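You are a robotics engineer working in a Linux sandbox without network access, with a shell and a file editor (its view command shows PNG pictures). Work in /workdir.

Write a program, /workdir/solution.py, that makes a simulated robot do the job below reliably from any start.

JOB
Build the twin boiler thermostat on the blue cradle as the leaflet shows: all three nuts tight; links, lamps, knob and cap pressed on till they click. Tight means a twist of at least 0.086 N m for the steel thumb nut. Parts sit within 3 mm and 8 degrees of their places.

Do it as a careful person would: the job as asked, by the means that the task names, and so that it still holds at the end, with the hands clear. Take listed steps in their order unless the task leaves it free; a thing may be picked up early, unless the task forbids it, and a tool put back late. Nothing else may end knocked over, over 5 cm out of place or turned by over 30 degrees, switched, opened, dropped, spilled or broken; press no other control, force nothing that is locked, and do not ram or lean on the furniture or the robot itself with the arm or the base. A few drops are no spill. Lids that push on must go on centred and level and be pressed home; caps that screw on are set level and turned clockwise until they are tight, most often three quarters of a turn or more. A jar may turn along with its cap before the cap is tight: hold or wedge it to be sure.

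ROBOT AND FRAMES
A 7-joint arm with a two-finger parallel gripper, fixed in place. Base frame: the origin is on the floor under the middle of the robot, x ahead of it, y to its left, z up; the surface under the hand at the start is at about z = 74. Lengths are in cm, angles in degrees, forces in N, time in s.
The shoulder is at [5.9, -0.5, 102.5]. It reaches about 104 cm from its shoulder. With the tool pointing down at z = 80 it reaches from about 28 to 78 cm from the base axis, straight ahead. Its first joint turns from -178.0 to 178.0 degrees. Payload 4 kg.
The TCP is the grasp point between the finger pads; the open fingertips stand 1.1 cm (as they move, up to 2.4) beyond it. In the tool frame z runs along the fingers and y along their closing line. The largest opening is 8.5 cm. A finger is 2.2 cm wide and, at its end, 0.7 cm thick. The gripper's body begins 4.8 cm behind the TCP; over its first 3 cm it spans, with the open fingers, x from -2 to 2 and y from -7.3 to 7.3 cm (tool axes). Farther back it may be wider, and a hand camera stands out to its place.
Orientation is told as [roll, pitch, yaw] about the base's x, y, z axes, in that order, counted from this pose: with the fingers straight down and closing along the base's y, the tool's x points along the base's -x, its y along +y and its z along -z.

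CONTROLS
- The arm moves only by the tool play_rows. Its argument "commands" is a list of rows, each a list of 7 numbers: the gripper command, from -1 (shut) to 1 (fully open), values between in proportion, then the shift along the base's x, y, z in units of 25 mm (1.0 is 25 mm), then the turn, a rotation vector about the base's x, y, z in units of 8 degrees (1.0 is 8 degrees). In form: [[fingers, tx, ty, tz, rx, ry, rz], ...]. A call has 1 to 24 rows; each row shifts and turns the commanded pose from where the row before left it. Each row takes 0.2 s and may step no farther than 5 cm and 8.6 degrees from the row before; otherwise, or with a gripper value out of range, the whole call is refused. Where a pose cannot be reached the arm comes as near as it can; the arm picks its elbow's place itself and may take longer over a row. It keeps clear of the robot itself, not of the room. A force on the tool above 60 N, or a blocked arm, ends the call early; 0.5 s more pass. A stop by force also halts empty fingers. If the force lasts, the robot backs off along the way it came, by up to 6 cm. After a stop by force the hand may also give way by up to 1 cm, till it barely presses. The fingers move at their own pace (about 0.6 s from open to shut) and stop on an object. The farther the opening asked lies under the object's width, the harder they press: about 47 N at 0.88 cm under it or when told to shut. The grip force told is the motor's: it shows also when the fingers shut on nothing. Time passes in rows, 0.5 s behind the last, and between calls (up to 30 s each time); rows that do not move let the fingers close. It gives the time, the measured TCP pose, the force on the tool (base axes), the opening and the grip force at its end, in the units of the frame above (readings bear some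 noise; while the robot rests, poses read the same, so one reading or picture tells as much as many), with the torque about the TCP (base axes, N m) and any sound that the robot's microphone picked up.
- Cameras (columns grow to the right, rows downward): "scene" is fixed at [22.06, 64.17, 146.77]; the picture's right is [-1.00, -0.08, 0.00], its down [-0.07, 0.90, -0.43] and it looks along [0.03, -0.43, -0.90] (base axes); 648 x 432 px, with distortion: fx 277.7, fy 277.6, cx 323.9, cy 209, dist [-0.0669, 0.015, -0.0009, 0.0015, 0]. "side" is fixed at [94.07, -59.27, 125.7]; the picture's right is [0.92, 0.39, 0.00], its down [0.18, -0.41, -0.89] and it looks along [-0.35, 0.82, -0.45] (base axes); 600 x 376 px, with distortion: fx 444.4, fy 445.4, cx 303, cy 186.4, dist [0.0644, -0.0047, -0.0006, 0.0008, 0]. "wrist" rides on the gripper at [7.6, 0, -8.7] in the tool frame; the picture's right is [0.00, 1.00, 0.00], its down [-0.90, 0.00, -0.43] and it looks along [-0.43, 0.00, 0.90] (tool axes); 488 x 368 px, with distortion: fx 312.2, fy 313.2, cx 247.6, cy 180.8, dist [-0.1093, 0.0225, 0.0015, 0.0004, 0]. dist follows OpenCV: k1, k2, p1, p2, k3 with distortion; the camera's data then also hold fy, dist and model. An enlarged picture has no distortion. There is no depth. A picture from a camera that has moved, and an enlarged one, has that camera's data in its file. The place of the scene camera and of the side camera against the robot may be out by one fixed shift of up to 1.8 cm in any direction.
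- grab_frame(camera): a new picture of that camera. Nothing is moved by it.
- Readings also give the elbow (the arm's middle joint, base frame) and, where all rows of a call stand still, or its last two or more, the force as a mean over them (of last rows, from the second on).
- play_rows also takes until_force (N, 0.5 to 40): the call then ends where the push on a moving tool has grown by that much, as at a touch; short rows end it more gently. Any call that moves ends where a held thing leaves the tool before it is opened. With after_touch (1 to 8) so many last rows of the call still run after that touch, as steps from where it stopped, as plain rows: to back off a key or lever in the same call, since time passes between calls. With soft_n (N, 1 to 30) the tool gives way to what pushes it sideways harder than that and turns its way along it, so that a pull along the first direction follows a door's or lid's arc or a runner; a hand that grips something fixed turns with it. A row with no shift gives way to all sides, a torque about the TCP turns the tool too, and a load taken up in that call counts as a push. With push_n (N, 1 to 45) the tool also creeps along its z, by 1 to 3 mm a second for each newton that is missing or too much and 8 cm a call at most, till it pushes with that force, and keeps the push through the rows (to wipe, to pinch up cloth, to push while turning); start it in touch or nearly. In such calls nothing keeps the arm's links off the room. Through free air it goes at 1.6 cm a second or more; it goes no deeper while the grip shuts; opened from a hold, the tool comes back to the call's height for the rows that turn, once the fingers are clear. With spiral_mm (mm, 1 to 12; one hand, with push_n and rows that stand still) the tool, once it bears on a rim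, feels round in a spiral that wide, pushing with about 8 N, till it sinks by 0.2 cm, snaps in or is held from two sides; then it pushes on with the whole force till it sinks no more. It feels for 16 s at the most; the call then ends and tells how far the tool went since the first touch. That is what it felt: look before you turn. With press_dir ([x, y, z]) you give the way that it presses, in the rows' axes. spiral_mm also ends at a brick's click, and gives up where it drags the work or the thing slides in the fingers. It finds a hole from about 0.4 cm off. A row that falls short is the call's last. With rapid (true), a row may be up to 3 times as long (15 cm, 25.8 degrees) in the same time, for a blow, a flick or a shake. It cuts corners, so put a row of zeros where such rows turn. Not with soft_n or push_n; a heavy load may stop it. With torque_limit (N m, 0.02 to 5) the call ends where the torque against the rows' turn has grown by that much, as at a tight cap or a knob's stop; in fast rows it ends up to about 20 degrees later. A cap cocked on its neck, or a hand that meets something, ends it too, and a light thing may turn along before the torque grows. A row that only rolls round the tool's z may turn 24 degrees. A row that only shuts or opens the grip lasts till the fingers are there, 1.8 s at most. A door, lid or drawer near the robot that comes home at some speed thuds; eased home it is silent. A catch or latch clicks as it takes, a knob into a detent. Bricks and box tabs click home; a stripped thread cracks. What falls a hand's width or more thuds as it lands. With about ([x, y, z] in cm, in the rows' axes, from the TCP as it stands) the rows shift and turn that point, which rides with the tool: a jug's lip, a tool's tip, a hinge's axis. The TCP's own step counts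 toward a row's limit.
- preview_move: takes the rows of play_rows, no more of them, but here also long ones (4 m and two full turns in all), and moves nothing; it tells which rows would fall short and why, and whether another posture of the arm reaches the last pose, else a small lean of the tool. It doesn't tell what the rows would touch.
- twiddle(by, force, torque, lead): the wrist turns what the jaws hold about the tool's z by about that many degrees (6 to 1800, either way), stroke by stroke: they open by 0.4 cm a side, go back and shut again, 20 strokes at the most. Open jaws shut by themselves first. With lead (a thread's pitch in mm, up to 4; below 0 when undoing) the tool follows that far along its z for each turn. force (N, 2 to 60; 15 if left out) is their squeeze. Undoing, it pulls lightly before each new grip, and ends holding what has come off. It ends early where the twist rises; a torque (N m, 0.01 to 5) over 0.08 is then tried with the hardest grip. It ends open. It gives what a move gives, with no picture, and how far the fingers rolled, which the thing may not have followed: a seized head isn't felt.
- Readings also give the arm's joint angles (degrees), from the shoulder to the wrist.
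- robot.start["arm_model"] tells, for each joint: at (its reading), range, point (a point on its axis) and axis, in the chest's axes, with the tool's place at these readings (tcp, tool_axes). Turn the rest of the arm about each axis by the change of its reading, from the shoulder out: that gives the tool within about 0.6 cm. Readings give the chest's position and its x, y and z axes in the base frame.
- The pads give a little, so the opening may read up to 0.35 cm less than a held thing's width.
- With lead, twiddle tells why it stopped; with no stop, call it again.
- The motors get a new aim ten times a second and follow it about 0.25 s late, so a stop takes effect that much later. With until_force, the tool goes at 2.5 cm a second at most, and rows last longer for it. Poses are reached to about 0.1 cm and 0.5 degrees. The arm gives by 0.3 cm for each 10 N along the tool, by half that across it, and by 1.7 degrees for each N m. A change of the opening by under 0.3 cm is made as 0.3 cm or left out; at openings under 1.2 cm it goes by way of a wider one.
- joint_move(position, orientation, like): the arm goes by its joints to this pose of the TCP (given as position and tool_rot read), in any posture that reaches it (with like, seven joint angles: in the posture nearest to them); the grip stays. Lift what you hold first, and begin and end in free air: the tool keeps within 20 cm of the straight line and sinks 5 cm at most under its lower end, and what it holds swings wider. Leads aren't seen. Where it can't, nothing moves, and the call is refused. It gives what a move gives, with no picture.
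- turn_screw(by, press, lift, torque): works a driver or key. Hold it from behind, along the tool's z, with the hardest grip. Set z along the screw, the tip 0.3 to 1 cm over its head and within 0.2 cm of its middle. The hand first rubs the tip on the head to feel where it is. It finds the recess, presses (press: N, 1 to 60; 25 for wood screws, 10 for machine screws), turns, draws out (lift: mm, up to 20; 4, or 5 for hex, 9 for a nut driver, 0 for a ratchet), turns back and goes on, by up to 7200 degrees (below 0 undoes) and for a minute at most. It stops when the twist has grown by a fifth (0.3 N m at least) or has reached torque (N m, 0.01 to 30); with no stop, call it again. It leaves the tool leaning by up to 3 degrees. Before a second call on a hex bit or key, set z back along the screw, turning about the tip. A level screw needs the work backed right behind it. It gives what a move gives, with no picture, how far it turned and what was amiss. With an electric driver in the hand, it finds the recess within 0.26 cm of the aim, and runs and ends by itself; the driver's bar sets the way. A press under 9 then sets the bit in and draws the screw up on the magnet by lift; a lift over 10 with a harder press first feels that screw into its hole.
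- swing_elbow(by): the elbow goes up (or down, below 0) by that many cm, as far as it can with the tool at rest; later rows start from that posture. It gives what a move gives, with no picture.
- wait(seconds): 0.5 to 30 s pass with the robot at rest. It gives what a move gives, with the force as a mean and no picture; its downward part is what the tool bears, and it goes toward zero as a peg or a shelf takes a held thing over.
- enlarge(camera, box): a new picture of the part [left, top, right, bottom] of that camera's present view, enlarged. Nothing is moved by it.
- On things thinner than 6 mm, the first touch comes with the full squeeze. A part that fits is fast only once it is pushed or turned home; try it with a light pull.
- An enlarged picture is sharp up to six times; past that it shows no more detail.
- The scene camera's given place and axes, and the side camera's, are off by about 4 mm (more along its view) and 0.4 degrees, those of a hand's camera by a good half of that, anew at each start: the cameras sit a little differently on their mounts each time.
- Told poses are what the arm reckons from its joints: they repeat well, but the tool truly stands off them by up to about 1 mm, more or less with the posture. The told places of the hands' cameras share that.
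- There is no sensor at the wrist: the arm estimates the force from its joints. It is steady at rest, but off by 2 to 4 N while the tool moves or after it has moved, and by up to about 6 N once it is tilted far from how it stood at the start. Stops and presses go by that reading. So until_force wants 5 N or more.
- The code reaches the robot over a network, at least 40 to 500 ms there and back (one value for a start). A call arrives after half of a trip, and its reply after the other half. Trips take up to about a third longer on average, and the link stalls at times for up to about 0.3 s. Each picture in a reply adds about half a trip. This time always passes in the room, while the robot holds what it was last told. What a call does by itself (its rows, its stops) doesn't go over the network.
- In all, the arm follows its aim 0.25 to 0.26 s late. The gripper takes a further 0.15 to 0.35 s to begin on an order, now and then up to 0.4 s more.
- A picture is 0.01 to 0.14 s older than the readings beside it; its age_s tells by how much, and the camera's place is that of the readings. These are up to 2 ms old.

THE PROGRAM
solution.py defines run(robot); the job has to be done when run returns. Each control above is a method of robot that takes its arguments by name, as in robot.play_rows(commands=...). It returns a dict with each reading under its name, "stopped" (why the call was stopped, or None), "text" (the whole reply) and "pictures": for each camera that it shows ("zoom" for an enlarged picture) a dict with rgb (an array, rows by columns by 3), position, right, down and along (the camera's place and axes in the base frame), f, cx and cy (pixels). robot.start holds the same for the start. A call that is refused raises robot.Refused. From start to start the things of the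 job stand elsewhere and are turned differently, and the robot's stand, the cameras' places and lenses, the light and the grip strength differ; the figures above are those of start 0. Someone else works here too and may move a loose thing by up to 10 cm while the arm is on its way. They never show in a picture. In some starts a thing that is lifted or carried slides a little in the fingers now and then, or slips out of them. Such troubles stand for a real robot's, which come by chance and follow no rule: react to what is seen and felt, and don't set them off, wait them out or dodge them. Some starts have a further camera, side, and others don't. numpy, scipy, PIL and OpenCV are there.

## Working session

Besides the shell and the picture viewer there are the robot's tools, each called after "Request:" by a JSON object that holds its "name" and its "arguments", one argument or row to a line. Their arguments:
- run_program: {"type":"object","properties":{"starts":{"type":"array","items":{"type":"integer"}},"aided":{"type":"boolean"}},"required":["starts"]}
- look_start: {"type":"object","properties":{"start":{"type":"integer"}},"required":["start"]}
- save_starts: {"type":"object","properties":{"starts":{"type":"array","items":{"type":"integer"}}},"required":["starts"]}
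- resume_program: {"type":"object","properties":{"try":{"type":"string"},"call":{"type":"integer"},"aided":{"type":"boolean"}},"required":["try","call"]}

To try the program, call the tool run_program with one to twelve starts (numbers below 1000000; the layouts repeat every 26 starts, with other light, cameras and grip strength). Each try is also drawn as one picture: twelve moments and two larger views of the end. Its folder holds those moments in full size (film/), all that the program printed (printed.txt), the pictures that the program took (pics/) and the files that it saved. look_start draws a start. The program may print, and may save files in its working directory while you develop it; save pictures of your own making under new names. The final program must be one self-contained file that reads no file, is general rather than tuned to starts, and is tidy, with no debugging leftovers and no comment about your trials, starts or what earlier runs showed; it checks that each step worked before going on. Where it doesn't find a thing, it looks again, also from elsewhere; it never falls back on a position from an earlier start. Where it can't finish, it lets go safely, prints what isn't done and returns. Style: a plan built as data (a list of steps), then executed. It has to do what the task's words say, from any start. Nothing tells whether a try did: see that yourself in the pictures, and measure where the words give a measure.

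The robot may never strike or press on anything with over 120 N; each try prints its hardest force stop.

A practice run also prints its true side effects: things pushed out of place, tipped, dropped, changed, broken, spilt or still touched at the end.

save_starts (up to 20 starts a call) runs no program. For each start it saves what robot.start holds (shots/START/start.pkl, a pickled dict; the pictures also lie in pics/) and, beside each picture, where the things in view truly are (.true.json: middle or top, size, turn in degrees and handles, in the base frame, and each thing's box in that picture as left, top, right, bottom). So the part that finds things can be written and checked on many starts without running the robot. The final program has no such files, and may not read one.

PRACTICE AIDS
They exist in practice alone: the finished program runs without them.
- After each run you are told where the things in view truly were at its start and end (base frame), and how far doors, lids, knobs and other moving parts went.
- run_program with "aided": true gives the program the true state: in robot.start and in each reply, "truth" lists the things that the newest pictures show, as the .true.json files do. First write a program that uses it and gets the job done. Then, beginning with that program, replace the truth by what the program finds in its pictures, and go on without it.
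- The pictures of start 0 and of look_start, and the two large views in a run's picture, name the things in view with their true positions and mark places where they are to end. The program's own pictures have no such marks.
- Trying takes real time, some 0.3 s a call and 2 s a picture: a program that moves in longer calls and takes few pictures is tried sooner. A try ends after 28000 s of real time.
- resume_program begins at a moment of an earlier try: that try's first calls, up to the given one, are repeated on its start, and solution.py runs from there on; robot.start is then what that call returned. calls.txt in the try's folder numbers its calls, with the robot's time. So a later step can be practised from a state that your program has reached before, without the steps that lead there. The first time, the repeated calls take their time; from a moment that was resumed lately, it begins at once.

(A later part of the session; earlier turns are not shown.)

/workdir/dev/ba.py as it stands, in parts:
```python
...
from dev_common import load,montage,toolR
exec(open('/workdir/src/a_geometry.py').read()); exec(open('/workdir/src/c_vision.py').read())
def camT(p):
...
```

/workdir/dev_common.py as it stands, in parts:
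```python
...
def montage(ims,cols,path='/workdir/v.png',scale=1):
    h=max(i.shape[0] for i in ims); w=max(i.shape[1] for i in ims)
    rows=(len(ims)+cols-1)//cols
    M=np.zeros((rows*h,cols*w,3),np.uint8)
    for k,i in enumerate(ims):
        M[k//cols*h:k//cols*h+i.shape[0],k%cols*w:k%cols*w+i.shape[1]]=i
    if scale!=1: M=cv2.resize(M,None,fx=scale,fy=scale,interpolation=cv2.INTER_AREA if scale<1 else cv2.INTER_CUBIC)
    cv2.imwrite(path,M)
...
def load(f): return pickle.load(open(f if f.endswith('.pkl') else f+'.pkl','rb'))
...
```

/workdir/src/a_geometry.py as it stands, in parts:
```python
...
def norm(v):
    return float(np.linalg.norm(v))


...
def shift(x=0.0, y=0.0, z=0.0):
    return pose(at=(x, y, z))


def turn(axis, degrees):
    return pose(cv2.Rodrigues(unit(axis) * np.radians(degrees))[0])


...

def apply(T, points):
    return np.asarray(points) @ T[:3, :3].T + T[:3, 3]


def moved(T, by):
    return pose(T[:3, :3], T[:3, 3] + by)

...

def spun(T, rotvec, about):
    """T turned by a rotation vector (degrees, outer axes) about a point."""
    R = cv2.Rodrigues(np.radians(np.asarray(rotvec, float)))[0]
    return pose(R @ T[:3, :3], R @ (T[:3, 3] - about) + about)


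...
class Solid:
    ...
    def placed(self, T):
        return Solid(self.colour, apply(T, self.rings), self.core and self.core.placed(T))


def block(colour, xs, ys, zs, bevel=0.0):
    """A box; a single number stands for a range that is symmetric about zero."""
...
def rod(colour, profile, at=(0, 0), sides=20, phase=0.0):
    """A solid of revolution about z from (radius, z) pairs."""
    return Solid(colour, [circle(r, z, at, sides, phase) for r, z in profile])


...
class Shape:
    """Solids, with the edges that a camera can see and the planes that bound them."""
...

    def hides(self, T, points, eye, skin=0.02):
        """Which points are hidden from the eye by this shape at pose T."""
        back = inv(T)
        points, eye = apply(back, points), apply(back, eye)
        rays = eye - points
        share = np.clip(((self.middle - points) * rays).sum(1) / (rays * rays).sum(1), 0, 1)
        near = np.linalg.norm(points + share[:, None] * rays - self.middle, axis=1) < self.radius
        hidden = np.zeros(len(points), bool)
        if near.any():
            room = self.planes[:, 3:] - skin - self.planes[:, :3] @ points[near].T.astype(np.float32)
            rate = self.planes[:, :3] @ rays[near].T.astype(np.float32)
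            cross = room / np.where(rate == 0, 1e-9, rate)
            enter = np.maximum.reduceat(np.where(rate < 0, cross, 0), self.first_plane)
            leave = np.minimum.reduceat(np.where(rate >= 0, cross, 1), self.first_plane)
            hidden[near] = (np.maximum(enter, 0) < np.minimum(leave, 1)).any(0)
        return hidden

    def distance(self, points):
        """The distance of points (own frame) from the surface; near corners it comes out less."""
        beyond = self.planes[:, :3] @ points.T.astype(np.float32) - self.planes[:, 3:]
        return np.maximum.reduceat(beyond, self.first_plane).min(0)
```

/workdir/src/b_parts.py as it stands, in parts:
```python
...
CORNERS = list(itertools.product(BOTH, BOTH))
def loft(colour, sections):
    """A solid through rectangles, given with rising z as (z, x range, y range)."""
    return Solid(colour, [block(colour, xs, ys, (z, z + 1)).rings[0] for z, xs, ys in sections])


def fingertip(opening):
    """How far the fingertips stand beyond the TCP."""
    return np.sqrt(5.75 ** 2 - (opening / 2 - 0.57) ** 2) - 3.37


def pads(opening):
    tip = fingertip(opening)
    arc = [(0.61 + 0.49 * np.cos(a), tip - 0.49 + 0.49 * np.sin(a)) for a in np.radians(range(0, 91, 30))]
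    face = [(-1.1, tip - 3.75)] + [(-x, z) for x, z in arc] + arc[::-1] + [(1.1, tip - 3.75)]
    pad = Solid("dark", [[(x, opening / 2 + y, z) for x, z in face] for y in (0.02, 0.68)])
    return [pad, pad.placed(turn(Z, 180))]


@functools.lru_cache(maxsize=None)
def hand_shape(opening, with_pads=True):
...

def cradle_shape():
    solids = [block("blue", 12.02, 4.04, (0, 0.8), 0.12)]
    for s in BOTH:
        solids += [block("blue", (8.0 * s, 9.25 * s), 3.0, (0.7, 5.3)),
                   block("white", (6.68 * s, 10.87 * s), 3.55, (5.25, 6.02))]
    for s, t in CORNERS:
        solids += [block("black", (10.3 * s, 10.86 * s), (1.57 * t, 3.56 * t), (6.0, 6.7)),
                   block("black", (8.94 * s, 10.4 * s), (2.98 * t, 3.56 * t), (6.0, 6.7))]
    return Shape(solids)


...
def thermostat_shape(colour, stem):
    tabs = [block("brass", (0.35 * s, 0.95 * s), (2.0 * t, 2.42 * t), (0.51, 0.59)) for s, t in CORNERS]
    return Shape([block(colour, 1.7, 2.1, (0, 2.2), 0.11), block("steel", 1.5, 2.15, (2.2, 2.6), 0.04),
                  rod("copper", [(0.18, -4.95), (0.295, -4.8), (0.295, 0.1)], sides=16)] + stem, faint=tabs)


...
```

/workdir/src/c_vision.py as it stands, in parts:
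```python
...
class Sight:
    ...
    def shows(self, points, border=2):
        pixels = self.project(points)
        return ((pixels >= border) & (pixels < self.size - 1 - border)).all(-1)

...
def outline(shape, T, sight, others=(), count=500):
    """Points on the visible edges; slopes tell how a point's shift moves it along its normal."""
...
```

Request:
{"name": "run_program", "arguments": {
  "starts": [3]
}}

```text
start 3: the program ran to its end; ended at 38 s after 33 calls; force stops 0; side effects: none; picture: runs/010_start3/film.png
truly, at the start (base frame, cm): back plate middle [12.0, 56.0, 77.7], turned -52.0 degrees; brass immersion sleeve middle [45.1, 36.8, 77.8], turned -58.0 degrees; brass immersion sleeve middle [34.4, 36.8, 77.0], turned -177.0 degrees; control thermostat middle [57.2, 47.4, 76.1], turned 46.0 degrees; safety limiter middle [52.6, 48.3, 75.7], turned 143.0 degrees; clamp bar middle [45.9, 52.2, 74.4], turned 82.0 degrees; terminal block middle [54.4, 23.9, 75.7], turned -50.0 degrees; cable gland middle [61.3, 15.6, 75.4], turned -50.0 degrees; terminal block middle [57.6, 20.0, 75.7], turned -50.0 degrees; cable gland middle [64.8, 11.4, 75.4], turned -50.0 degrees; housing hood middle [81.9, 26.7, 76.8], turned 27.0 degrees; link plug middle [49.4, 19.7, 75.1], turned -50.0 degrees; link plug middle [52.6, 15.9, 75.1], turned -50.0 degrees; steel thumb nut middle [46.8, 15.6, 74.9], turned -50.0 degrees; steel thumb nut middle [50.3, 11.3, 74.9], turned -50.0 degrees; steel thumb nut middle [53.8, 7.1, 74.9], turned -50.0 degrees
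truly, at the end (base frame, cm): back plate middle [12.0, 56.0, 77.7], turned -52.0 degrees; brass immersion sleeve middle [45.1, 36.8, 77.8], turned -58.0 degrees; brass immersion sleeve middle [34.4, 36.8, 77.0], turned -177.0 degrees; control thermostat middle [57.2, 47.4, 76.1], turned 46.0 degrees; safety limiter middle [52.6, 48.3, 75.7], turned 143.0 degrees; clamp bar middle [45.9, 52.2, 74.4], turned 82.0 degrees; terminal block middle [54.4, 23.9, 75.7], turned -50.0 degrees; cable gland middle [61.3, 15.6, 75.4], turned -50.0 degrees; terminal block middle [57.6, 20.0, 75.7], turned -50.0 degrees; cable gland middle [64.8, 11.4, 75.4], turned -50.0 degrees; housing hood middle [81.9, 26.7, 76.8], turned 27.0 degrees; link plug middle [49.4, 19.7, 75.1], turned -50.0 degrees; link plug middle [52.6, 15.9, 75.1], turned -50.0 degrees; steel thumb nut middle [46.8, 15.6, 74.9], turned -50.0 degrees; steel thumb nut middle [50.3, 11.3, 74.9], turned -50.0 degrees; steel thumb nut middle [53.8, 7.1, 74.9], turned -50.0 degrees
29 19:42:40
```

```bash
cd /workdir; cat runs/010_start3/log.txt | cut -c1-330
```

```text
t: 9.4 position: [55.62, 6.97, 107.76] tool_rot: [0.0, 15.4, -172.0] wrist_force: [-1.0, 3.5, -1.2] moment: [-0.45, -0.32, -0.12] width: 8.53 grip_force: 0.1 joint angles: [26.9, 15.4, 25.7, 85.8, -8.8, 65.0, 7.7] elbow: [16.51, 4.6, 143.0] out of reach, approached as far as the arm can: row 1 chest
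0 None [0.06 0.02 0.22] [-0.01  0.05 -0.  ] [26.9, 15.4, 25.7, 85.8, -8.8, 65.0, 7.7] [  8. 101.   0.  64.  -0.] 0.0 9.4
1 None [0.01 0.04 0.12] [-0.04 -0.1  -0.03] [48.8, 14.9, 9.2, 85.6, -3.0, 64.3, 2.6] [ 42. 101.   0.  64.  -0.] 0.0 13.1
2 None [-0.03  0.05  0.16] [-0.1  -0.18  0.05] [72.5, 15.2, -4.6, 85.0, 1.7, 64.4, -1.2] [ 76. 101.   0.  64.  -0.] 0.0 16.9
3 None [0.07 0.05 0.14] [ 0.05 -0.01  0.1 ] [77.6, 33.5, -4.1, 64.3, 3.1, 51.9, -1.6] [80. 98.  0. 52. -0.] 0.0 20.3
4 None [ 0.02 -0.01  0.23] [0.24 0.25 0.  ] [56.0, 33.2, 2.6, 64.5, -2.8, 51.9, 1.9] [55. 98.  0. 52. -0.] 0.0 23.9
5 None [0.05 0.02 0.17] [ 0.22 -0.05  0.1 ] [31.9, 33.2, 8.0, 64.8, -6.9, 51.8, 4.5] [28. 98.  0. 52. -0.] 0.0 27.8
t: 34.3 position: [75.93, 2.39, 106.79] tool_rot: [0.1, 30.3, -177.7] wrist_force: [-0.8, 4.8, -1.4] moment: [-0.44, -0.32, -0.35] width: 8.53 grip_force: 0.0 joint angles: [9.6, 33.6, 15.0, 64.4, -12.2, 52.9, 7.9] elbow: [29.19, 3.31, 137.49] out of reach, approached as far as the arm can: row 1 ch
6 None [ 0.05 -0.03  0.17] [-0.09  0.15  0.25] [9.6, 33.6, 15.0, 64.4, -12.2, 52.9, 7.9] [ 2. 98.  0. 52. -0.] 0.0 34.3
```

Request:
{"name": "run_program", "arguments": {
  "starts": [5,8,9,12,14,17,22,23]
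}}

```text
start 5: the program ran to its end; ended at 29 s after 32 calls; force stops 0; side effects: none; picture: runs/011_start5/film.png
truly, at the start (base frame, cm): back plate middle [17.1, 59.4, 77.7], turned -44.0 degrees; brass immersion sleeve middle [23.6, 63.4, 77.0], turned -90.0 degrees; control thermostat middle [36.6, 43.3, 76.1], turned -85.0 degrees; safety limiter middle [49.2, 79.0, 75.7], turned -86.0 degrees; clamp bar middle [32.7, 81.8, 74.4], turned -174.0 degrees; terminal block middle [62.9, 24.0, 75.7], turned -36.0 degrees; cable gland middle [71.6, 17.6, 75.4], turned -36.0 degrees; terminal block middle [67.0, 21.0, 75.7], turned -36.0 degrees; cable gland middle [76.0, 14.4, 75.4], turned -36.0 degrees; housing hood middle [56.1, 49.4, 76.8], turned 118.0 degrees; link plug middle [59.1, 18.8, 75.1], turned -36.0 degrees; link plug middle [63.1, 15.8, 75.1], turned -36.0 degrees; steel thumb nut middle [57.5, 14.1, 74.9], turned -36.0 degrees; steel thumb nut middle [61.9, 10.8, 74.9], turned -36.0 degrees; steel thumb nut middle [66.4, 7.6, 74.9], turned -36.0 degrees; setting knob middle [69.2, 12.2, 75.3], turned -36.0 degrees
truly, at the end (base frame, cm): back plate middle [17.1, 59.4, 77.7], turned -44.0 degrees; brass immersion sleeve middle [23.6, 63.4, 77.0], turned -90.0 degrees; control thermostat middle [36.6, 43.3, 76.1], turned -85.0 degrees; safety limiter middle [49.2, 79.0, 75.7], turned -86.0 degrees; clamp bar middle [32.7, 81.8, 74.4], turned -174.0 degrees; terminal block middle [62.9, 24.0, 75.7], turned -36.0 degrees; cable gland middle [71.6, 17.6, 75.4], turned -36.0 degrees; terminal block middle [67.0, 21.0, 75.7], turned -36.0 degrees; cable gland middle [76.0, 14.4, 75.4], turned -36.0 degrees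; housing hood middle [56.1, 49.4, 76.8], turned 118.0 degrees; link plug middle [59.1, 18.8, 75.1], turned -36.0 degrees; link plug middle [63.1, 15.8, 75.1], turned -36.0 degrees; steel thumb nut middle [57.5, 14.1, 74.9], turned -36.0 degrees; steel thumb nut middle [61.9, 10.8, 74.9], turned -36.0 degrees; steel thumb nut middle [66.4, 7.6, 74.9], turned -36.0 degrees; setting knob middle [69.2, 12.2, 75.3], turned -36.0 degrees
27 19:43:33

start 8: the program ran to its end; ended at 34 s after 34 calls; force stops 0; side effects: none; picture: runs/011_start8/film.png
truly, at the start (base frame, cm): back plate middle [30.5, 49.0, 77.7], turned 158.0 degrees; brass immersion sleeve middle [56.2, 55.0, 77.0], turned 39.0 degrees; brass immersion sleeve middle [48.7, 72.8, 77.0], turned -30.0 degrees; control thermostat middle [42.8, 55.3, 80.7], turned 179.0 degrees; safety limiter middle [52.6, 33.0, 76.1], turned -123.0 degrees; clamp bar middle [18.8, 64.2, 74.4], turned -74.0 degrees; terminal block middle [69.6, 29.5, 75.7], turned -59.0 degrees; cable gland middle [75.2, 20.3, 75.4], turned -59.0 degrees; terminal block middle [72.2, 25.2, 75.7], turned -59.0 degrees; cable gland middle [78.0, 15.6, 75.4], turned -59.0 degrees; housing hood middle [75.9, 39.2, 76.8], turned 139.0 degrees; link plug middle [64.1, 26.1, 75.1], turned -59.0 degrees; link plug middle [66.7, 21.8, 75.1], turned -59.0 degrees; steel thumb nut middle [60.8, 22.4, 74.9], turned -59.0 degrees; steel thumb nut middle [63.7, 17.7, 74.9], turned -59.0 degrees; steel thumb nut middle [66.5, 13.0, 74.9], turned -59.0 degrees
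truly, at the end (base frame, cm): back plate middle [30.5, 49.0, 77.7], turned 158.0 degrees; brass immersion sleeve middle [56.2, 55.0, 77.0], turned 39.0 degrees; brass immersion sleeve middle [48.7, 72.8, 77.0], turned -30.0 degrees; control thermostat middle [42.8, 55.3, 80.7], turned 179.0 degrees; safety limiter middle [52.6, 33.0, 76.1], turned -123.0 degrees; clamp bar middle [18.8, 64.2, 74.4], turned -74.0 degrees; terminal block middle [69.6, 29.5, 75.7], turned -59.0 degrees; cable gland middle [75.2, 20.3, 75.4], turned -59.0 degrees; terminal block middle [72.2, 25.2, 75.7], turned -59.0 degrees; cable gland middle [78.0, 15.6, 75.4], turned -59.0 degrees; housing hood middle [75.9, 39.2, 76.8], turned 139.0 degrees; link plug middle [64.1, 26.1, 75.1], turned -59.0 degrees; link plug middle [66.7, 21.8, 75.1], turned -59.0 degrees; steel thumb nut middle [60.8, 22.4, 74.9], turned -59.0 degrees; steel thumb nut middle [63.7, 17.7, 74.9], turned -59.0 degrees; steel thumb nut middle [66.5, 13.0, 74.9], turned -59.0 degrees
28 19:43:52

start 9: the program ran to its end; ended at 38 s after 33 calls; force stops 0; side effects: none; picture: runs/011_start9/film.png
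truly, at the start (base frame, cm): back plate middle [29.3, 40.0, 77.7], turned 144.0 degrees; brass immersion sleeve middle [41.5, 41.0, 77.0], turned 149.0 degrees; brass immersion sleeve middle [68.7, 39.3, 74.7], turned 159.0 degrees; control thermostat middle [61.8, 31.3, 76.9], turned 0.0 degrees; safety limiter middle [21.3, 70.4, 75.7], turned 16.0 degrees; clamp bar middle [31.4, 52.5, 74.4], turned 161.0 degrees; terminal block middle [70.2, 14.0, 75.7], turned -51.0 degrees; cable gland middle [77.0, 5.7, 75.4], turned -51.0 degrees; terminal block middle [73.4, 10.2, 75.7], turned -51.0 degrees; cable gland middle [80.4, 1.5, 75.4], turned -51.0 degrees; housing hood middle [88.6, 17.5, 76.8], turned 140.0 degrees; link plug middle [65.2, 9.9, 75.1], turned -51.0 degrees; link plug middle [68.3, 6.1, 75.1], turned -51.0 degrees; steel thumb nut middle [62.5, 5.8, 74.9], turned -51.0 degrees; steel thumb nut middle [65.9, 1.5, 74.9], turned -51.0 degrees; steel thumb nut middle [69.4, -2.7, 74.9], turned -51.0 degrees
truly, at the end (base frame, cm): back plate middle [29.3, 40.0, 77.7], turned 144.0 degrees; brass immersion sleeve middle [41.5, 41.0, 77.0], turned 149.0 degrees; brass immersion sleeve middle [68.7, 39.3, 74.7], turned 159.0 degrees; control thermostat middle [61.8, 31.3, 76.9], turned 0.0 degrees; safety limiter middle [21.3, 70.4, 75.7], turned 16.0 degrees; clamp bar middle [31.4, 52.5, 74.4], turned 161.0 degrees; terminal block middle [70.2, 14.0, 75.7], turned -51.0 degrees; cable gland middle [77.0, 5.7, 75.4], turned -51.0 degrees; terminal block middle [73.4, 10.2, 75.7], turned -51.0 degrees; cable gland middle [80.4, 1.5, 75.4], turned -51.0 degrees; housing hood middle [88.6, 17.5, 76.8], turned 140.0 degrees; link plug middle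 [65.2, 9.9, 75.1], turned -51.0 degrees; link plug middle [68.3, 6.1, 75.1], turned -51.0 degrees; steel thumb nut middle [62.5, 5.8, 74.9], turned -51.0 degrees; steel thumb nut middle [65.9, 1.5, 74.9], turned -51.0 degrees; steel thumb nut middle [69.4, -2.7, 74.9], turned -51.0 degrees
31 19:43:38

start 12: the program ran to its end; ended at 40 s after 34 calls; force stops 0; side effects: none; picture: runs/011_start12/film.png
truly, at the start (base frame, cm): back plate middle [20.4, 56.6, 77.7], turned -47.0 degrees; brass immersion sleeve middle [59.1, 50.6, 77.0], turned -20.0 degrees; brass immersion sleeve middle [49.2, 44.9, 77.0], turned 143.0 degrees; control thermostat middle [38.2, 30.2, 75.7], turned 6.0 degrees; safety limiter middle [64.1, 40.0, 76.1], turned 68.0 degrees; clamp bar middle [37.1, 44.5, 74.4], turned 70.0 degrees; terminal block middle [69.8, 13.7, 75.7], turned -47.0 degrees; cable gland middle [77.1, 5.9, 75.4], turned -47.0 degrees; terminal block middle [73.2, 10.0, 75.7], turned -47.0 degrees; cable gland middle [80.8, 1.8, 75.4], turned -47.0 degrees; housing hood middle [97.3, 27.1, 76.8], turned -57.0 degrees; link plug middle [65.0, 9.3, 75.1], turned -47.0 degrees; link plug middle [68.4, 5.6, 75.1], turned -47.0 degrees; steel thumb nut middle [62.6, 5.0, 74.9], turned -47.0 degrees; steel thumb nut middle [66.3, 1.0, 74.9], turned -47.0 degrees; steel thumb nut middle [70.1, -3.1, 74.9], turned -47.0 degrees
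truly, at the end (base frame, cm): back plate middle [20.4, 56.6, 77.7], turned -47.0 degrees; brass immersion sleeve middle [59.1, 50.6, 77.0], turned -20.0 degrees; brass immersion sleeve middle [49.2, 44.9, 77.0], turned 143.0 degrees; control thermostat middle [38.2, 30.2, 75.7], turned 6.0 degrees; safety limiter middle [64.1, 40.0, 76.1], turned 68.0 degrees; clamp bar middle [37.1, 44.5, 74.4], turned 70.0 degrees; terminal block middle [69.8, 13.7, 75.7], turned -47.0 degrees; cable gland middle [77.1, 5.9, 75.4], turned -47.0 degrees; terminal block middle [73.2, 10.0, 75.7], turned -47.0 degrees; cable gland middle [80.8, 1.8, 75.4], turned -47.0 degrees; housing hood middle [97.3, 27.1, 76.8], turned -57.0 degrees; link plug middle [65.0, 9.3, 75.1], turned -47.0 degrees; link plug middle [68.4, 5.6, 75.1], turned -47.0 degrees; steel thumb nut middle [62.6, 5.0, 74.9], turned -47.0 degrees; steel thumb nut middle [66.3, 1.0, 74.9], turned -47.0 degrees; steel thumb nut middle [70.1, -3.1, 74.9], turned -47.0 degrees
32 19:43:38

start 14: the program ran to its end; ended at 42 s after 35 calls; force stops 0; side effects: none; picture: runs/011_start14/film.png
truly, at the start (base frame, cm): back plate middle [37.5, 34.7, 77.7], turned 127.0 degrees; brass immersion sleeve middle [37.9, 52.4, 74.7], turned 61.0 degrees; brass immersion sleeve middle [41.4, 71.1, 77.0], turned 111.0 degrees; control thermostat middle [54.6, 33.2, 76.5], turned 121.0 degrees; safety limiter middle [26.9, 46.0, 75.7], turned 97.0 degrees; clamp bar middle [48.6, 23.7, 74.4], turned -101.0 degrees; terminal block middle [67.4, 21.7, 75.7], turned -58.0 degrees; cable gland middle [73.0, 12.6, 75.4], turned -58.0 degrees; terminal block middle [70.0, 17.5, 75.7], turned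 -58.0 degrees; cable gland middle [75.9, 7.9, 75.4], turned -58.0 degrees; housing hood middle [79.2, 25.0, 76.8], turned -44.0 degrees; link plug middle [61.8, 18.3, 75.1], turned -58.0 degrees; link plug middle [64.5, 14.1, 75.1], turned -58.0 degrees; steel thumb nut middle [58.6, 14.6, 74.9], turned -58.0 degrees; steel thumb nut middle [61.5, 9.9, 74.9], turned -58.0 degrees; steel thumb nut middle [64.4, 5.2, 74.9], turned -58.0 degrees
truly, at the end (base frame, cm): back plate middle [37.5, 34.7, 77.7], turned 127.0 degrees; brass immersion sleeve middle [37.9, 52.4, 74.7], turned 61.0 degrees; brass immersion sleeve middle [41.4, 71.1, 77.0], turned 111.0 degrees; control thermostat middle [54.6, 33.2, 76.5], turned 121.0 degrees; safety limiter middle [26.9, 46.0, 75.7], turned 97.0 degrees; clamp bar middle [48.6, 23.7, 74.4], turned -101.0 degrees; terminal block middle [67.4, 21.7, 75.7], turned -58.0 degrees; cable gland middle [73.0, 12.6, 75.4], turned -58.0 degrees; terminal block middle [70.0, 17.5, 75.7], turned -58.0 degrees; cable gland middle [75.9, 7.9, 75.4], turned -58.0 degrees; housing hood middle [79.2, 25.0, 76.8], turned -44.0 degrees; link plug middle [61.8, 18.3, 75.1], turned -58.0 degrees; link plug middle [64.5, 14.1, 75.1], turned -58.0 degrees; steel thumb nut middle [58.6, 14.6, 74.9], turned -58.0 degrees; steel thumb nut middle [61.5, 9.9, 74.9], turned -58.0 degrees; steel thumb nut middle [64.4, 5.2, 74.9], turned -58.0 degrees
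32 19:43:55

start 17: the program ran to its end; ended at 33 s after 37 calls; force stops 0; side effects: none; picture: runs/011_start17/film.png
truly, at the start (base frame, cm): back plate middle [35.3, 35.8, 77.7], turned 144.0 degrees; brass immersion sleeve middle [19.4, 38.6, 77.0], turned 142.0 degrees; brass immersion sleeve middle [7.1, 62.9, 77.0], turned -165.0 degrees; control thermostat middle [45.4, 36.0, 76.9], turned 103.0 degrees; safety limiter middle [33.6, 51.3, 75.7], turned 63.0 degrees; clamp bar middle [36.0, 70.7, 74.4], turned -16.0 degrees; terminal block middle [59.2, 22.4, 75.7], turned -54.0 degrees; cable gland middle [65.5, 13.7, 75.4], turned -54.0 degrees; terminal block middle [62.1, 18.3, 75.7], turned -54.0 degrees; cable gland middle [68.7, 9.2, 75.4], turned -54.0 degrees; housing hood middle [81.3, 28.3, 76.8], turned -90.0 degrees; link plug middle [53.9, 18.6, 75.1], turned -54.0 degrees; link plug middle [56.9, 14.5, 75.1], turned -54.0 degrees; steel thumb nut middle [51.0, 14.6, 74.9], turned -54.0 degrees; steel thumb nut middle [54.2, 10.2, 74.9], turned -54.0 degrees; steel thumb nut middle [57.4, 5.7, 74.9], turned -54.0 degrees
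truly, at the end (base frame, cm): back plate middle [35.3, 35.8, 77.7], turned 144.0 degrees; brass immersion sleeve middle [19.4, 38.6, 77.0], turned 142.0 degrees; brass immersion sleeve middle [7.1, 62.9, 77.0], turned -165.0 degrees; control thermostat middle [45.4, 36.0, 76.9], turned 103.0 degrees; safety limiter middle [33.6, 51.3, 75.7], turned 63.0 degrees; clamp bar middle [36.0, 70.7, 74.4], turned -16.0 degrees; terminal block middle [59.2, 22.4, 75.7], turned -54.0 degrees; cable gland middle [65.5, 13.7, 75.4], turned -54.0 degrees; terminal block middle [62.1, 18.3, 75.7], turned -54.0 degrees; cable gland middle [68.7, 9.2, 75.4], turned -54.0 degrees; housing hood middle [81.3, 28.3, 76.8], turned -90.0 degrees; link plug middle [53.9, 18.6, 75.1], turned -54.0 degrees; link plug middle [56.9, 14.5, 75.1], turned -54.0 degrees; steel thumb nut middle [51.0, 14.6, 74.9], turned -54.0 degrees; steel thumb nut middle [54.2, 10.2, 74.9], turned -54.0 degrees; steel thumb nut middle [57.4, 5.7, 74.9], turned -54.0 degrees
28 19:43:51

start 22: the program ran to its end; ended at 40 s after 36 calls; force stops 0; side effects: none; picture: runs/011_start22/film.png
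truly, at the start (base frame, cm): back plate middle [39.1, 13.4, 77.7], turned 118.0 degrees; brass immersion sleeve middle [31.2, 37.5, 77.0], turned -43.0 degrees; brass immersion sleeve middle [42.8, 61.9, 77.0], turned 46.0 degrees; control thermostat middle [37.4, 25.0, 76.4], turned -150.0 degrees; safety limiter middle [63.1, 38.1, 75.7], turned 66.0 degrees; clamp bar middle [39.5, 51.7, 74.4], turned -48.0 degrees; terminal block middle [59.3, 8.3, 75.7], turned -39.0 degrees; cable gland middle [67.7, 1.6, 75.4], turned -39.0 degrees; terminal block middle [63.3, 5.2, 75.7], turned -39.0 degrees; cable gland middle [72.0, -1.8, 75.4], turned -39.0 degrees; housing hood middle [84.9, 18.7, 76.8], turned -147.0 degrees; link plug middle [55.3, 3.2, 75.1], turned -39.0 degrees; link plug middle [59.2, 0.1, 75.1], turned -39.0 degrees; steel thumb nut middle [53.5, -1.4, 74.9], turned -39.0 degrees; steel thumb nut middle [57.8, -4.8, 74.9], turned -39.0 degrees; steel thumb nut middle [62.1, -8.2, 74.9], turned -39.0 degrees
truly, at the end (base frame, cm): back plate middle [39.1, 13.4, 77.7], turned 118.0 degrees; brass immersion sleeve middle [31.2, 37.5, 77.0], turned -43.0 degrees; brass immersion sleeve middle [42.8, 61.9, 77.0], turned 46.0 degrees; control thermostat middle [37.4, 25.0, 76.4], turned -150.0 degrees; safety limiter middle [63.1, 38.1, 75.7], turned 66.0 degrees; clamp bar middle [39.5, 51.7, 74.4], turned -48.0 degrees; terminal block middle [59.3, 8.3, 75.7], turned -39.0 degrees; cable gland middle [67.7, 1.6, 75.4], turned -39.0 degrees; terminal block middle [63.3, 5.2, 75.7], turned -39.0 degrees; cable gland middle [72.0, -1.8, 75.4], turned -39.0 degrees; housing hood middle [84.9, 18.7, 76.8], turned -147.0 degrees; link plug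 middle [55.3, 3.2, 75.1], turned -39.0 degrees; link plug middle [59.2, 0.1, 75.1], turned -39.0 degrees; steel thumb nut middle [53.5, -1.4, 74.9], turned -39.0 degrees; steel thumb nut middle [57.8, -4.8, 74.9], turned -39.0 degrees; steel thumb nut middle [62.1, -8.2, 74.9], turned -39.0 degrees
32 19:43:39

start 23: the program ran to its end; ended at 35 s after 33 calls; force stops 0; side effects: none; picture: runs/011_start23/film.png
truly, at the start (base frame, cm): back plate middle [23.6, 56.3, 77.7], turned 136.0 degrees; brass immersion sleeve middle [52.5, 42.1, 77.0], turned 86.0 degrees; brass immersion sleeve middle [50.1, 54.4, 77.0], turned 137.0 degrees; control thermostat middle [47.2, 23.3, 75.7], turned 172.0 degrees; safety limiter middle [43.2, 38.2, 76.1], turned -131.0 degrees; clamp bar middle [49.3, 18.8, 74.4], turned -7.0 degrees; terminal block middle [65.6, 14.5, 75.7], turned -48.0 degrees; cable gland middle [72.8, 6.6, 75.4], turned -48.0 degrees; terminal block middle [69.0, 10.8, 75.7], turned -48.0 degrees; cable gland middle [76.5, 2.5, 75.4], turned -48.0 degrees; housing hood middle [84.5, 22.9, 76.8], turned -81.0 degrees; link plug middle [60.8, 10.1, 75.1], turned -48.0 degrees; link plug middle [64.2, 6.4, 75.1], turned -48.0 degrees; steel thumb nut middle [58.3, 5.9, 74.9], turned -48.0 degrees; steel thumb nut middle [62.0, 1.8, 74.9], turned -48.0 degrees; steel thumb nut middle [65.7, -2.3, 74.9], turned -48.0 degrees
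truly, at the end (base frame, cm): back plate middle [23.6, 56.3, 77.7], turned 136.0 degrees; brass immersion sleeve middle [52.5, 42.1, 77.0], turned 86.0 degrees; brass immersion sleeve middle [50.1, 54.4, 77.0], turned 137.0 degrees; control thermostat middle [47.2, 23.3, 75.7], turned 172.0 degrees; safety limiter middle [43.2, 38.2, 76.1], turned -131.0 degrees; clamp bar middle [49.3, 18.8, 74.4], turned -7.0 degrees; terminal block middle [65.6, 14.5, 75.7], turned -48.0 degrees; cable gland middle [72.8, 6.6, 75.4], turned -48.0 degrees; terminal block middle [69.0, 10.8, 75.7], turned -48.0 degrees; cable gland middle [76.5, 2.5, 75.4], turned -48.0 degrees; housing hood middle [84.5, 22.9, 76.8], turned -81.0 degrees; link plug middle [60.8, 10.1, 75.1], turned -48.0 degrees; link plug middle [64.2, 6.4, 75.1], turned -48.0 degrees; steel thumb nut middle [58.3, 5.9, 74.9], turned -48.0 degrees; steel thumb nut middle [62.0, 1.8, 74.9], turned -48.0 degrees; steel thumb nut middle [65.7, -2.3, 74.9], turned -48.0 degrees
28 19:43:48
```

```bash
cd /workdir
cat > t.py <<'E'
from dev_common import *
import glob
ims=[]
for f in sorted(glob.glob('runs/01[01]*/survey.pkl')):
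    D=load(f); W=[p for p in D if p['tag']=='wide']
    for k in (1,5): 
        im=W[k]['rgb'][:300,:,::-1].copy(); cv2.putText(im,f.split('/')[1][9:],(3,16),0,.6,(0,255,255),2); ims.append(im)
montage(ims[:16],4)
E
python3 t.py
```

```text
(no output)
```

View /workdir/v.png

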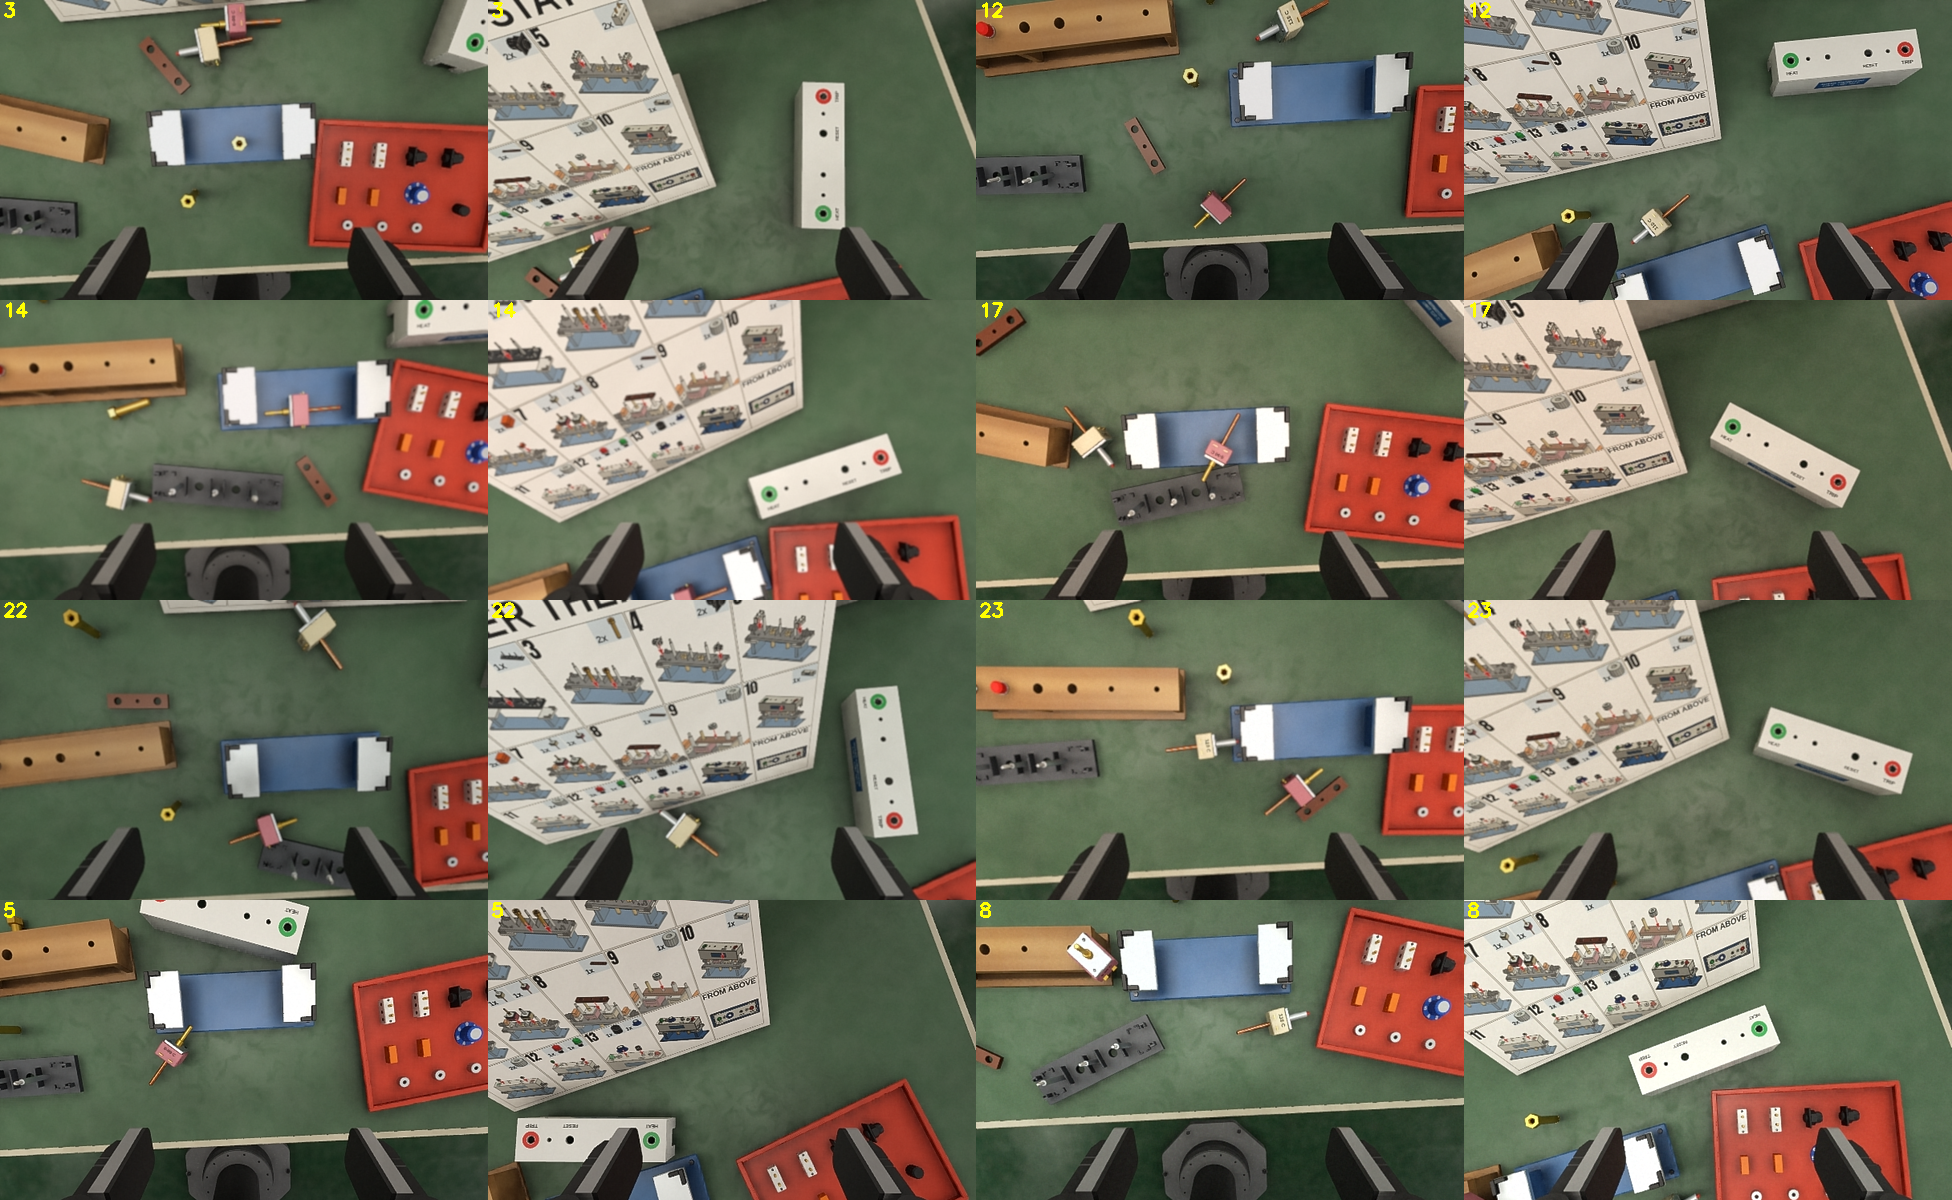

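```bash
cd /workdir; python3 - <<'E'
import re
s=open('src/a_geometry.py').read()
s=s.replace('''def spun(T, rotvec, about):''','''def stepped(T, steps, axes, pivot):
    """T after each step: a shift along the axes and a rotation vector about them, through the pivot."""
    steps = np.atleast_2d(steps)
    R = Rotation.from_rotvec(steps[:, 3:] @ axes.T, degrees=True).as_matrix()
    poses = np.tile(np.eye(4), (len(steps), 1, 1))
    poses[:, :3, :3] = R @ T[:3, :3]
    poses[:, :3, 3] = R @ (T[:3, 3] - pivot) + pivot + steps[:, :3] @ axes.T
    return poses


def spun(T, rotvec, about):''')
s=s.replace('''def apply(T, points):
    return np.asarray(points) @ T[:3, :3].T + T[:3, 3]
''','''def apply(T, points):
    """Points moved by one pose, or by each of many."""
    if T.ndim == 2:
        return np.asarray(points) @ T[:3, :3].T + T[:3, 3]
    return points @ T[..., :3, :3].swapaxes(-1, -2) + T[..., None, :3, 3]
''')
s=s.replace('''    def hides(self, T''','''    @functools.cached_property
    def skin(self):
        """Points spread over the outer surface, with their normals and colours."""
        hulls = [ConvexHull(s.points) for s in self.solids]
        corners = np.concatenate([h.points[h.simplices] for h in hulls])
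        normals = np.concatenate([h.equations[:, :3] for h in hulls])
        colours = np.concatenate([[s.colour] * len(h.simplices) for s, h in zip(self.solids, hulls)])
        areas = np.linalg.norm(np.cross(corners[:, 1] - corners[:, 0], corners[:, 2] - corners[:, 0]), axis=1)
        for colour in set(colours):
            areas[colours == colour] /= np.sqrt(areas[colours == colour].sum())
        dice = np.random.default_rng(0)
        k = dice.choice(len(areas), 1200, p=areas / areas.sum())
        points = np.einsum("nc,nci->ni", dice.dirichlet([1, 1, 1], len(k)), corners[k])
        outer = self.distance(points + 0.01 * normals[k]) > 0
        return points[outer], normals[k][outer], colours[k][outer]

    @functools.cached_property
    def wire(self):
        """Points along all edges, close enough together to show where the shape meets another."""
        a, b = self.edges[:, 0], self.edges[:, 1]
        counts = (np.linalg.norm(b - a, axis=1) / 0.3).astype(int) + 1
        points = np.concatenate([np.linspace(p, q, n + 1) for p, q, n in zip(a, b, counts)])
        return points[np.unique((points / 0.15).round(), axis=0, return_index=True)[1]]

    def hides(self, T''')
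open('src/a_geometry.py','w').write(s)
s=open('src/b_parts.py').read()
a=s.index('@functools.lru_cache(maxsize=None)'); b=s.index('def cradle_shape')
s=s[:a]+'''def fingers(opening):
    """The fingers behind their pads, and the palm."""
    tip, gap = fingertip(opening), opening / 2
    crank = np.radians(33.3) - np.arcsin((gap - 0.57) / 5.75)
    knee, knee_z = 3.76 + 3.17 * np.cos(crank), 3.17 * np.sin(crank) - 8.39
    finger = [loft("black", [(tip - 4.9, 1.1, (gap + 0.2, gap + 3.1)), (tip - 0.65, 0.75, (gap + 0.6, gap + 1.3))]),
              loft("black", [(-9.5, 1.95, (0.7, knee - 0.5)), (knee_z, 1.95, (0.7, knee)),
                             (tip - 3.9, 1.45, (gap + 0.15, gap + 2.7))])]
    palm = loft("black", [(-10.4, 1.95, 4.2), (-7.2, 1.95, 4.2), (-4.85, 1.9, 1.8)])
    return finger + [s.placed(turn(Z, 180)) for s in finger] + [palm]


WRIST = [rod("black", [(4.5, -35), (4.5, -14), (4.0, -10.2)], sides=10),
         block("black", (-5.4, -2.9), 1.7, (-12.3, -8.4)), block("white", (0, 8), 4.6, (-17.2, -13.4)),
         loft("black", [(-13.0, (3, 8), 1.0), (-10.3, (6.2, 10.0), 2.4), (-8.2, (7.7, 8.9), 2.4)])]


@functools.lru_cache(maxsize=None)
def hand_shape(opening, with_pads=True, with_wrist=True):
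    return Shape(fingers(opening) + pads(opening) * with_pads + WRIST * with_wrist)


'''+s[b:]
s=s.replace('''    tabs = [block("brass", (0.35 * s, 0.95 * s), (2.0 * t, 2.42 * t), (0.51, 0.59)) for s, t in CORNERS]
''','').replace('+ stem, faint=tabs)','+ stem)')
open('src/b_parts.py','w').write(s)
E
cat > dev/lib.py <<'E'
import sys,glob,pickle,json,time,os
sys.path.insert(0,'/workdir')
from dev_common import load,montage
for _f in sorted(glob.glob('/workdir/src/*.py')): exec(compile(open(_f).read(),_f,'exec'))
np.set_printoptions(precision=2,suppress=True,linewidth=170)
def place(x,y,z,yaw): return shift(x,y,z)@turn(Z,yaw)
def overlay(s,things,gain=1.3,scale=1,others=True):
    im=(255*(s.rgb[...,::-1]/255.)**(1/gain)).astype(np.uint8).copy()
    if scale!=1: im=cv2.resize(im,None,fx=scale,fy=scale,interpolation=cv2.INTER_CUBIC)
    for k,(sh,T) in enumerate(things):
        if not s.shows(apply(T,sh.points)).any(): continue
        o=outline(sh,T,s,things[:k]+things[k+1:] if others else [],700)
        for u,v in np.round((o.pixels+.5)*scale-.5).astype(int): im[v,u:u+2]=(255,255,0)
    return im
def truth(n):
    th={}
    for f in glob.glob(f'/workdir/shots/{n%26}/pics/*.true.json'):
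        for t in json.load(open(f))['things']: th[t['name'],tuple(t['centre'])]=t
    return list(th.values())
NAMES={'back plate':'plate','brass immersion sleeve':'sleeve','control thermostat':'control','safety limiter':'limiter','clamp bar':'bar','terminal block':'terminal','cable gland':'gland','housing hood':'hood','link plug':'link','steel thumb nut':'nut','setting knob':'knob'}
E
cat > t.py <<'E'
exec(open('dev/lib.py').read())
from scipy.cluster.vq import kmeans2
for f in sorted(glob.glob('runs/0[01][019]*/survey.pkl')):
    D=load(f); px=np.concatenate([p['rgb'][:230].reshape(-1,3) for p in D if p['tag']=='wide']).astype(float)
    l=np.log(px+8); a=l[:,0]-l[:,1]; b=l[:,2]-l[:,1]; L=l.mean(1)
    g=(a<-.1)&(b<-.05)&(L>4.1); w=(np.abs(a)<.15)&(np.abs(b)<.25)&(L>5.1); r=(a>.8)
    print(f[5:16],'bench',np.median(np.c_[L,a,b][g],0),np.c_[L,a,b][g].std(0),'white',np.median(np.c_[L,a,b][w],0),'red',np.median(np.c_[L,a,b][r],0))
E
python3 t.py
```

```text
009_start0/ bench [ 4.54 -0.15 -0.32] [0.16 0.04 0.03] white [ 5.25  0.07 -0.11] red [ 4.52  0.95 -0.29]
010_start3/ bench [ 4.58 -0.17 -0.27] [0.17 0.03 0.03] white [ 5.37  0.04 -0.07] red [ 4.47  0.96 -0.26]
011_start12 bench [ 4.54 -0.18 -0.25] [0.14 0.04 0.03] white [ 5.33  0.04 -0.06] red [ 4.48  0.94 -0.23]
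011_start14 bench [ 4.63 -0.16 -0.26] [0.16 0.04 0.03] white [ 5.43  0.06 -0.07] red [ 4.59  0.93 -0.24]
011_start17 bench [ 4.57 -0.14 -0.3 ] [0.16 0.03 0.02] white [ 5.33  0.08 -0.1 ] red [ 4.54  0.97 -0.27]
011_start22 bench [ 4.44 -0.2  -0.25] [0.12 0.03 0.03] white [ 5.34  0.02 -0.06] red [ 4.36  0.93 -0.23]
011_start23 bench [ 4.62 -0.16 -0.28] [0.16 0.04 0.03] white [ 5.4   0.05 -0.08] red [ 4.61  0.94 -0.25]
011_start5/ bench [ 4.51 -0.18 -0.25] [0.14 0.04 0.03] white [ 5.32  0.04 -0.06] red [ 4.49  0.93 -0.23]
011_start8/ bench [ 4.61 -0.19 -0.25] [0.15 0.04 0.04] white [ 5.37  0.02 -0.06] red [ 4.58  0.91 -0.24]
011_start9/ bench [ 4.59 -0.25 -0.23] [0.15 0.04 0.03] white [ 5.38 -0.02 -0.04] red [ 4.55  0.89 -0.23]
```

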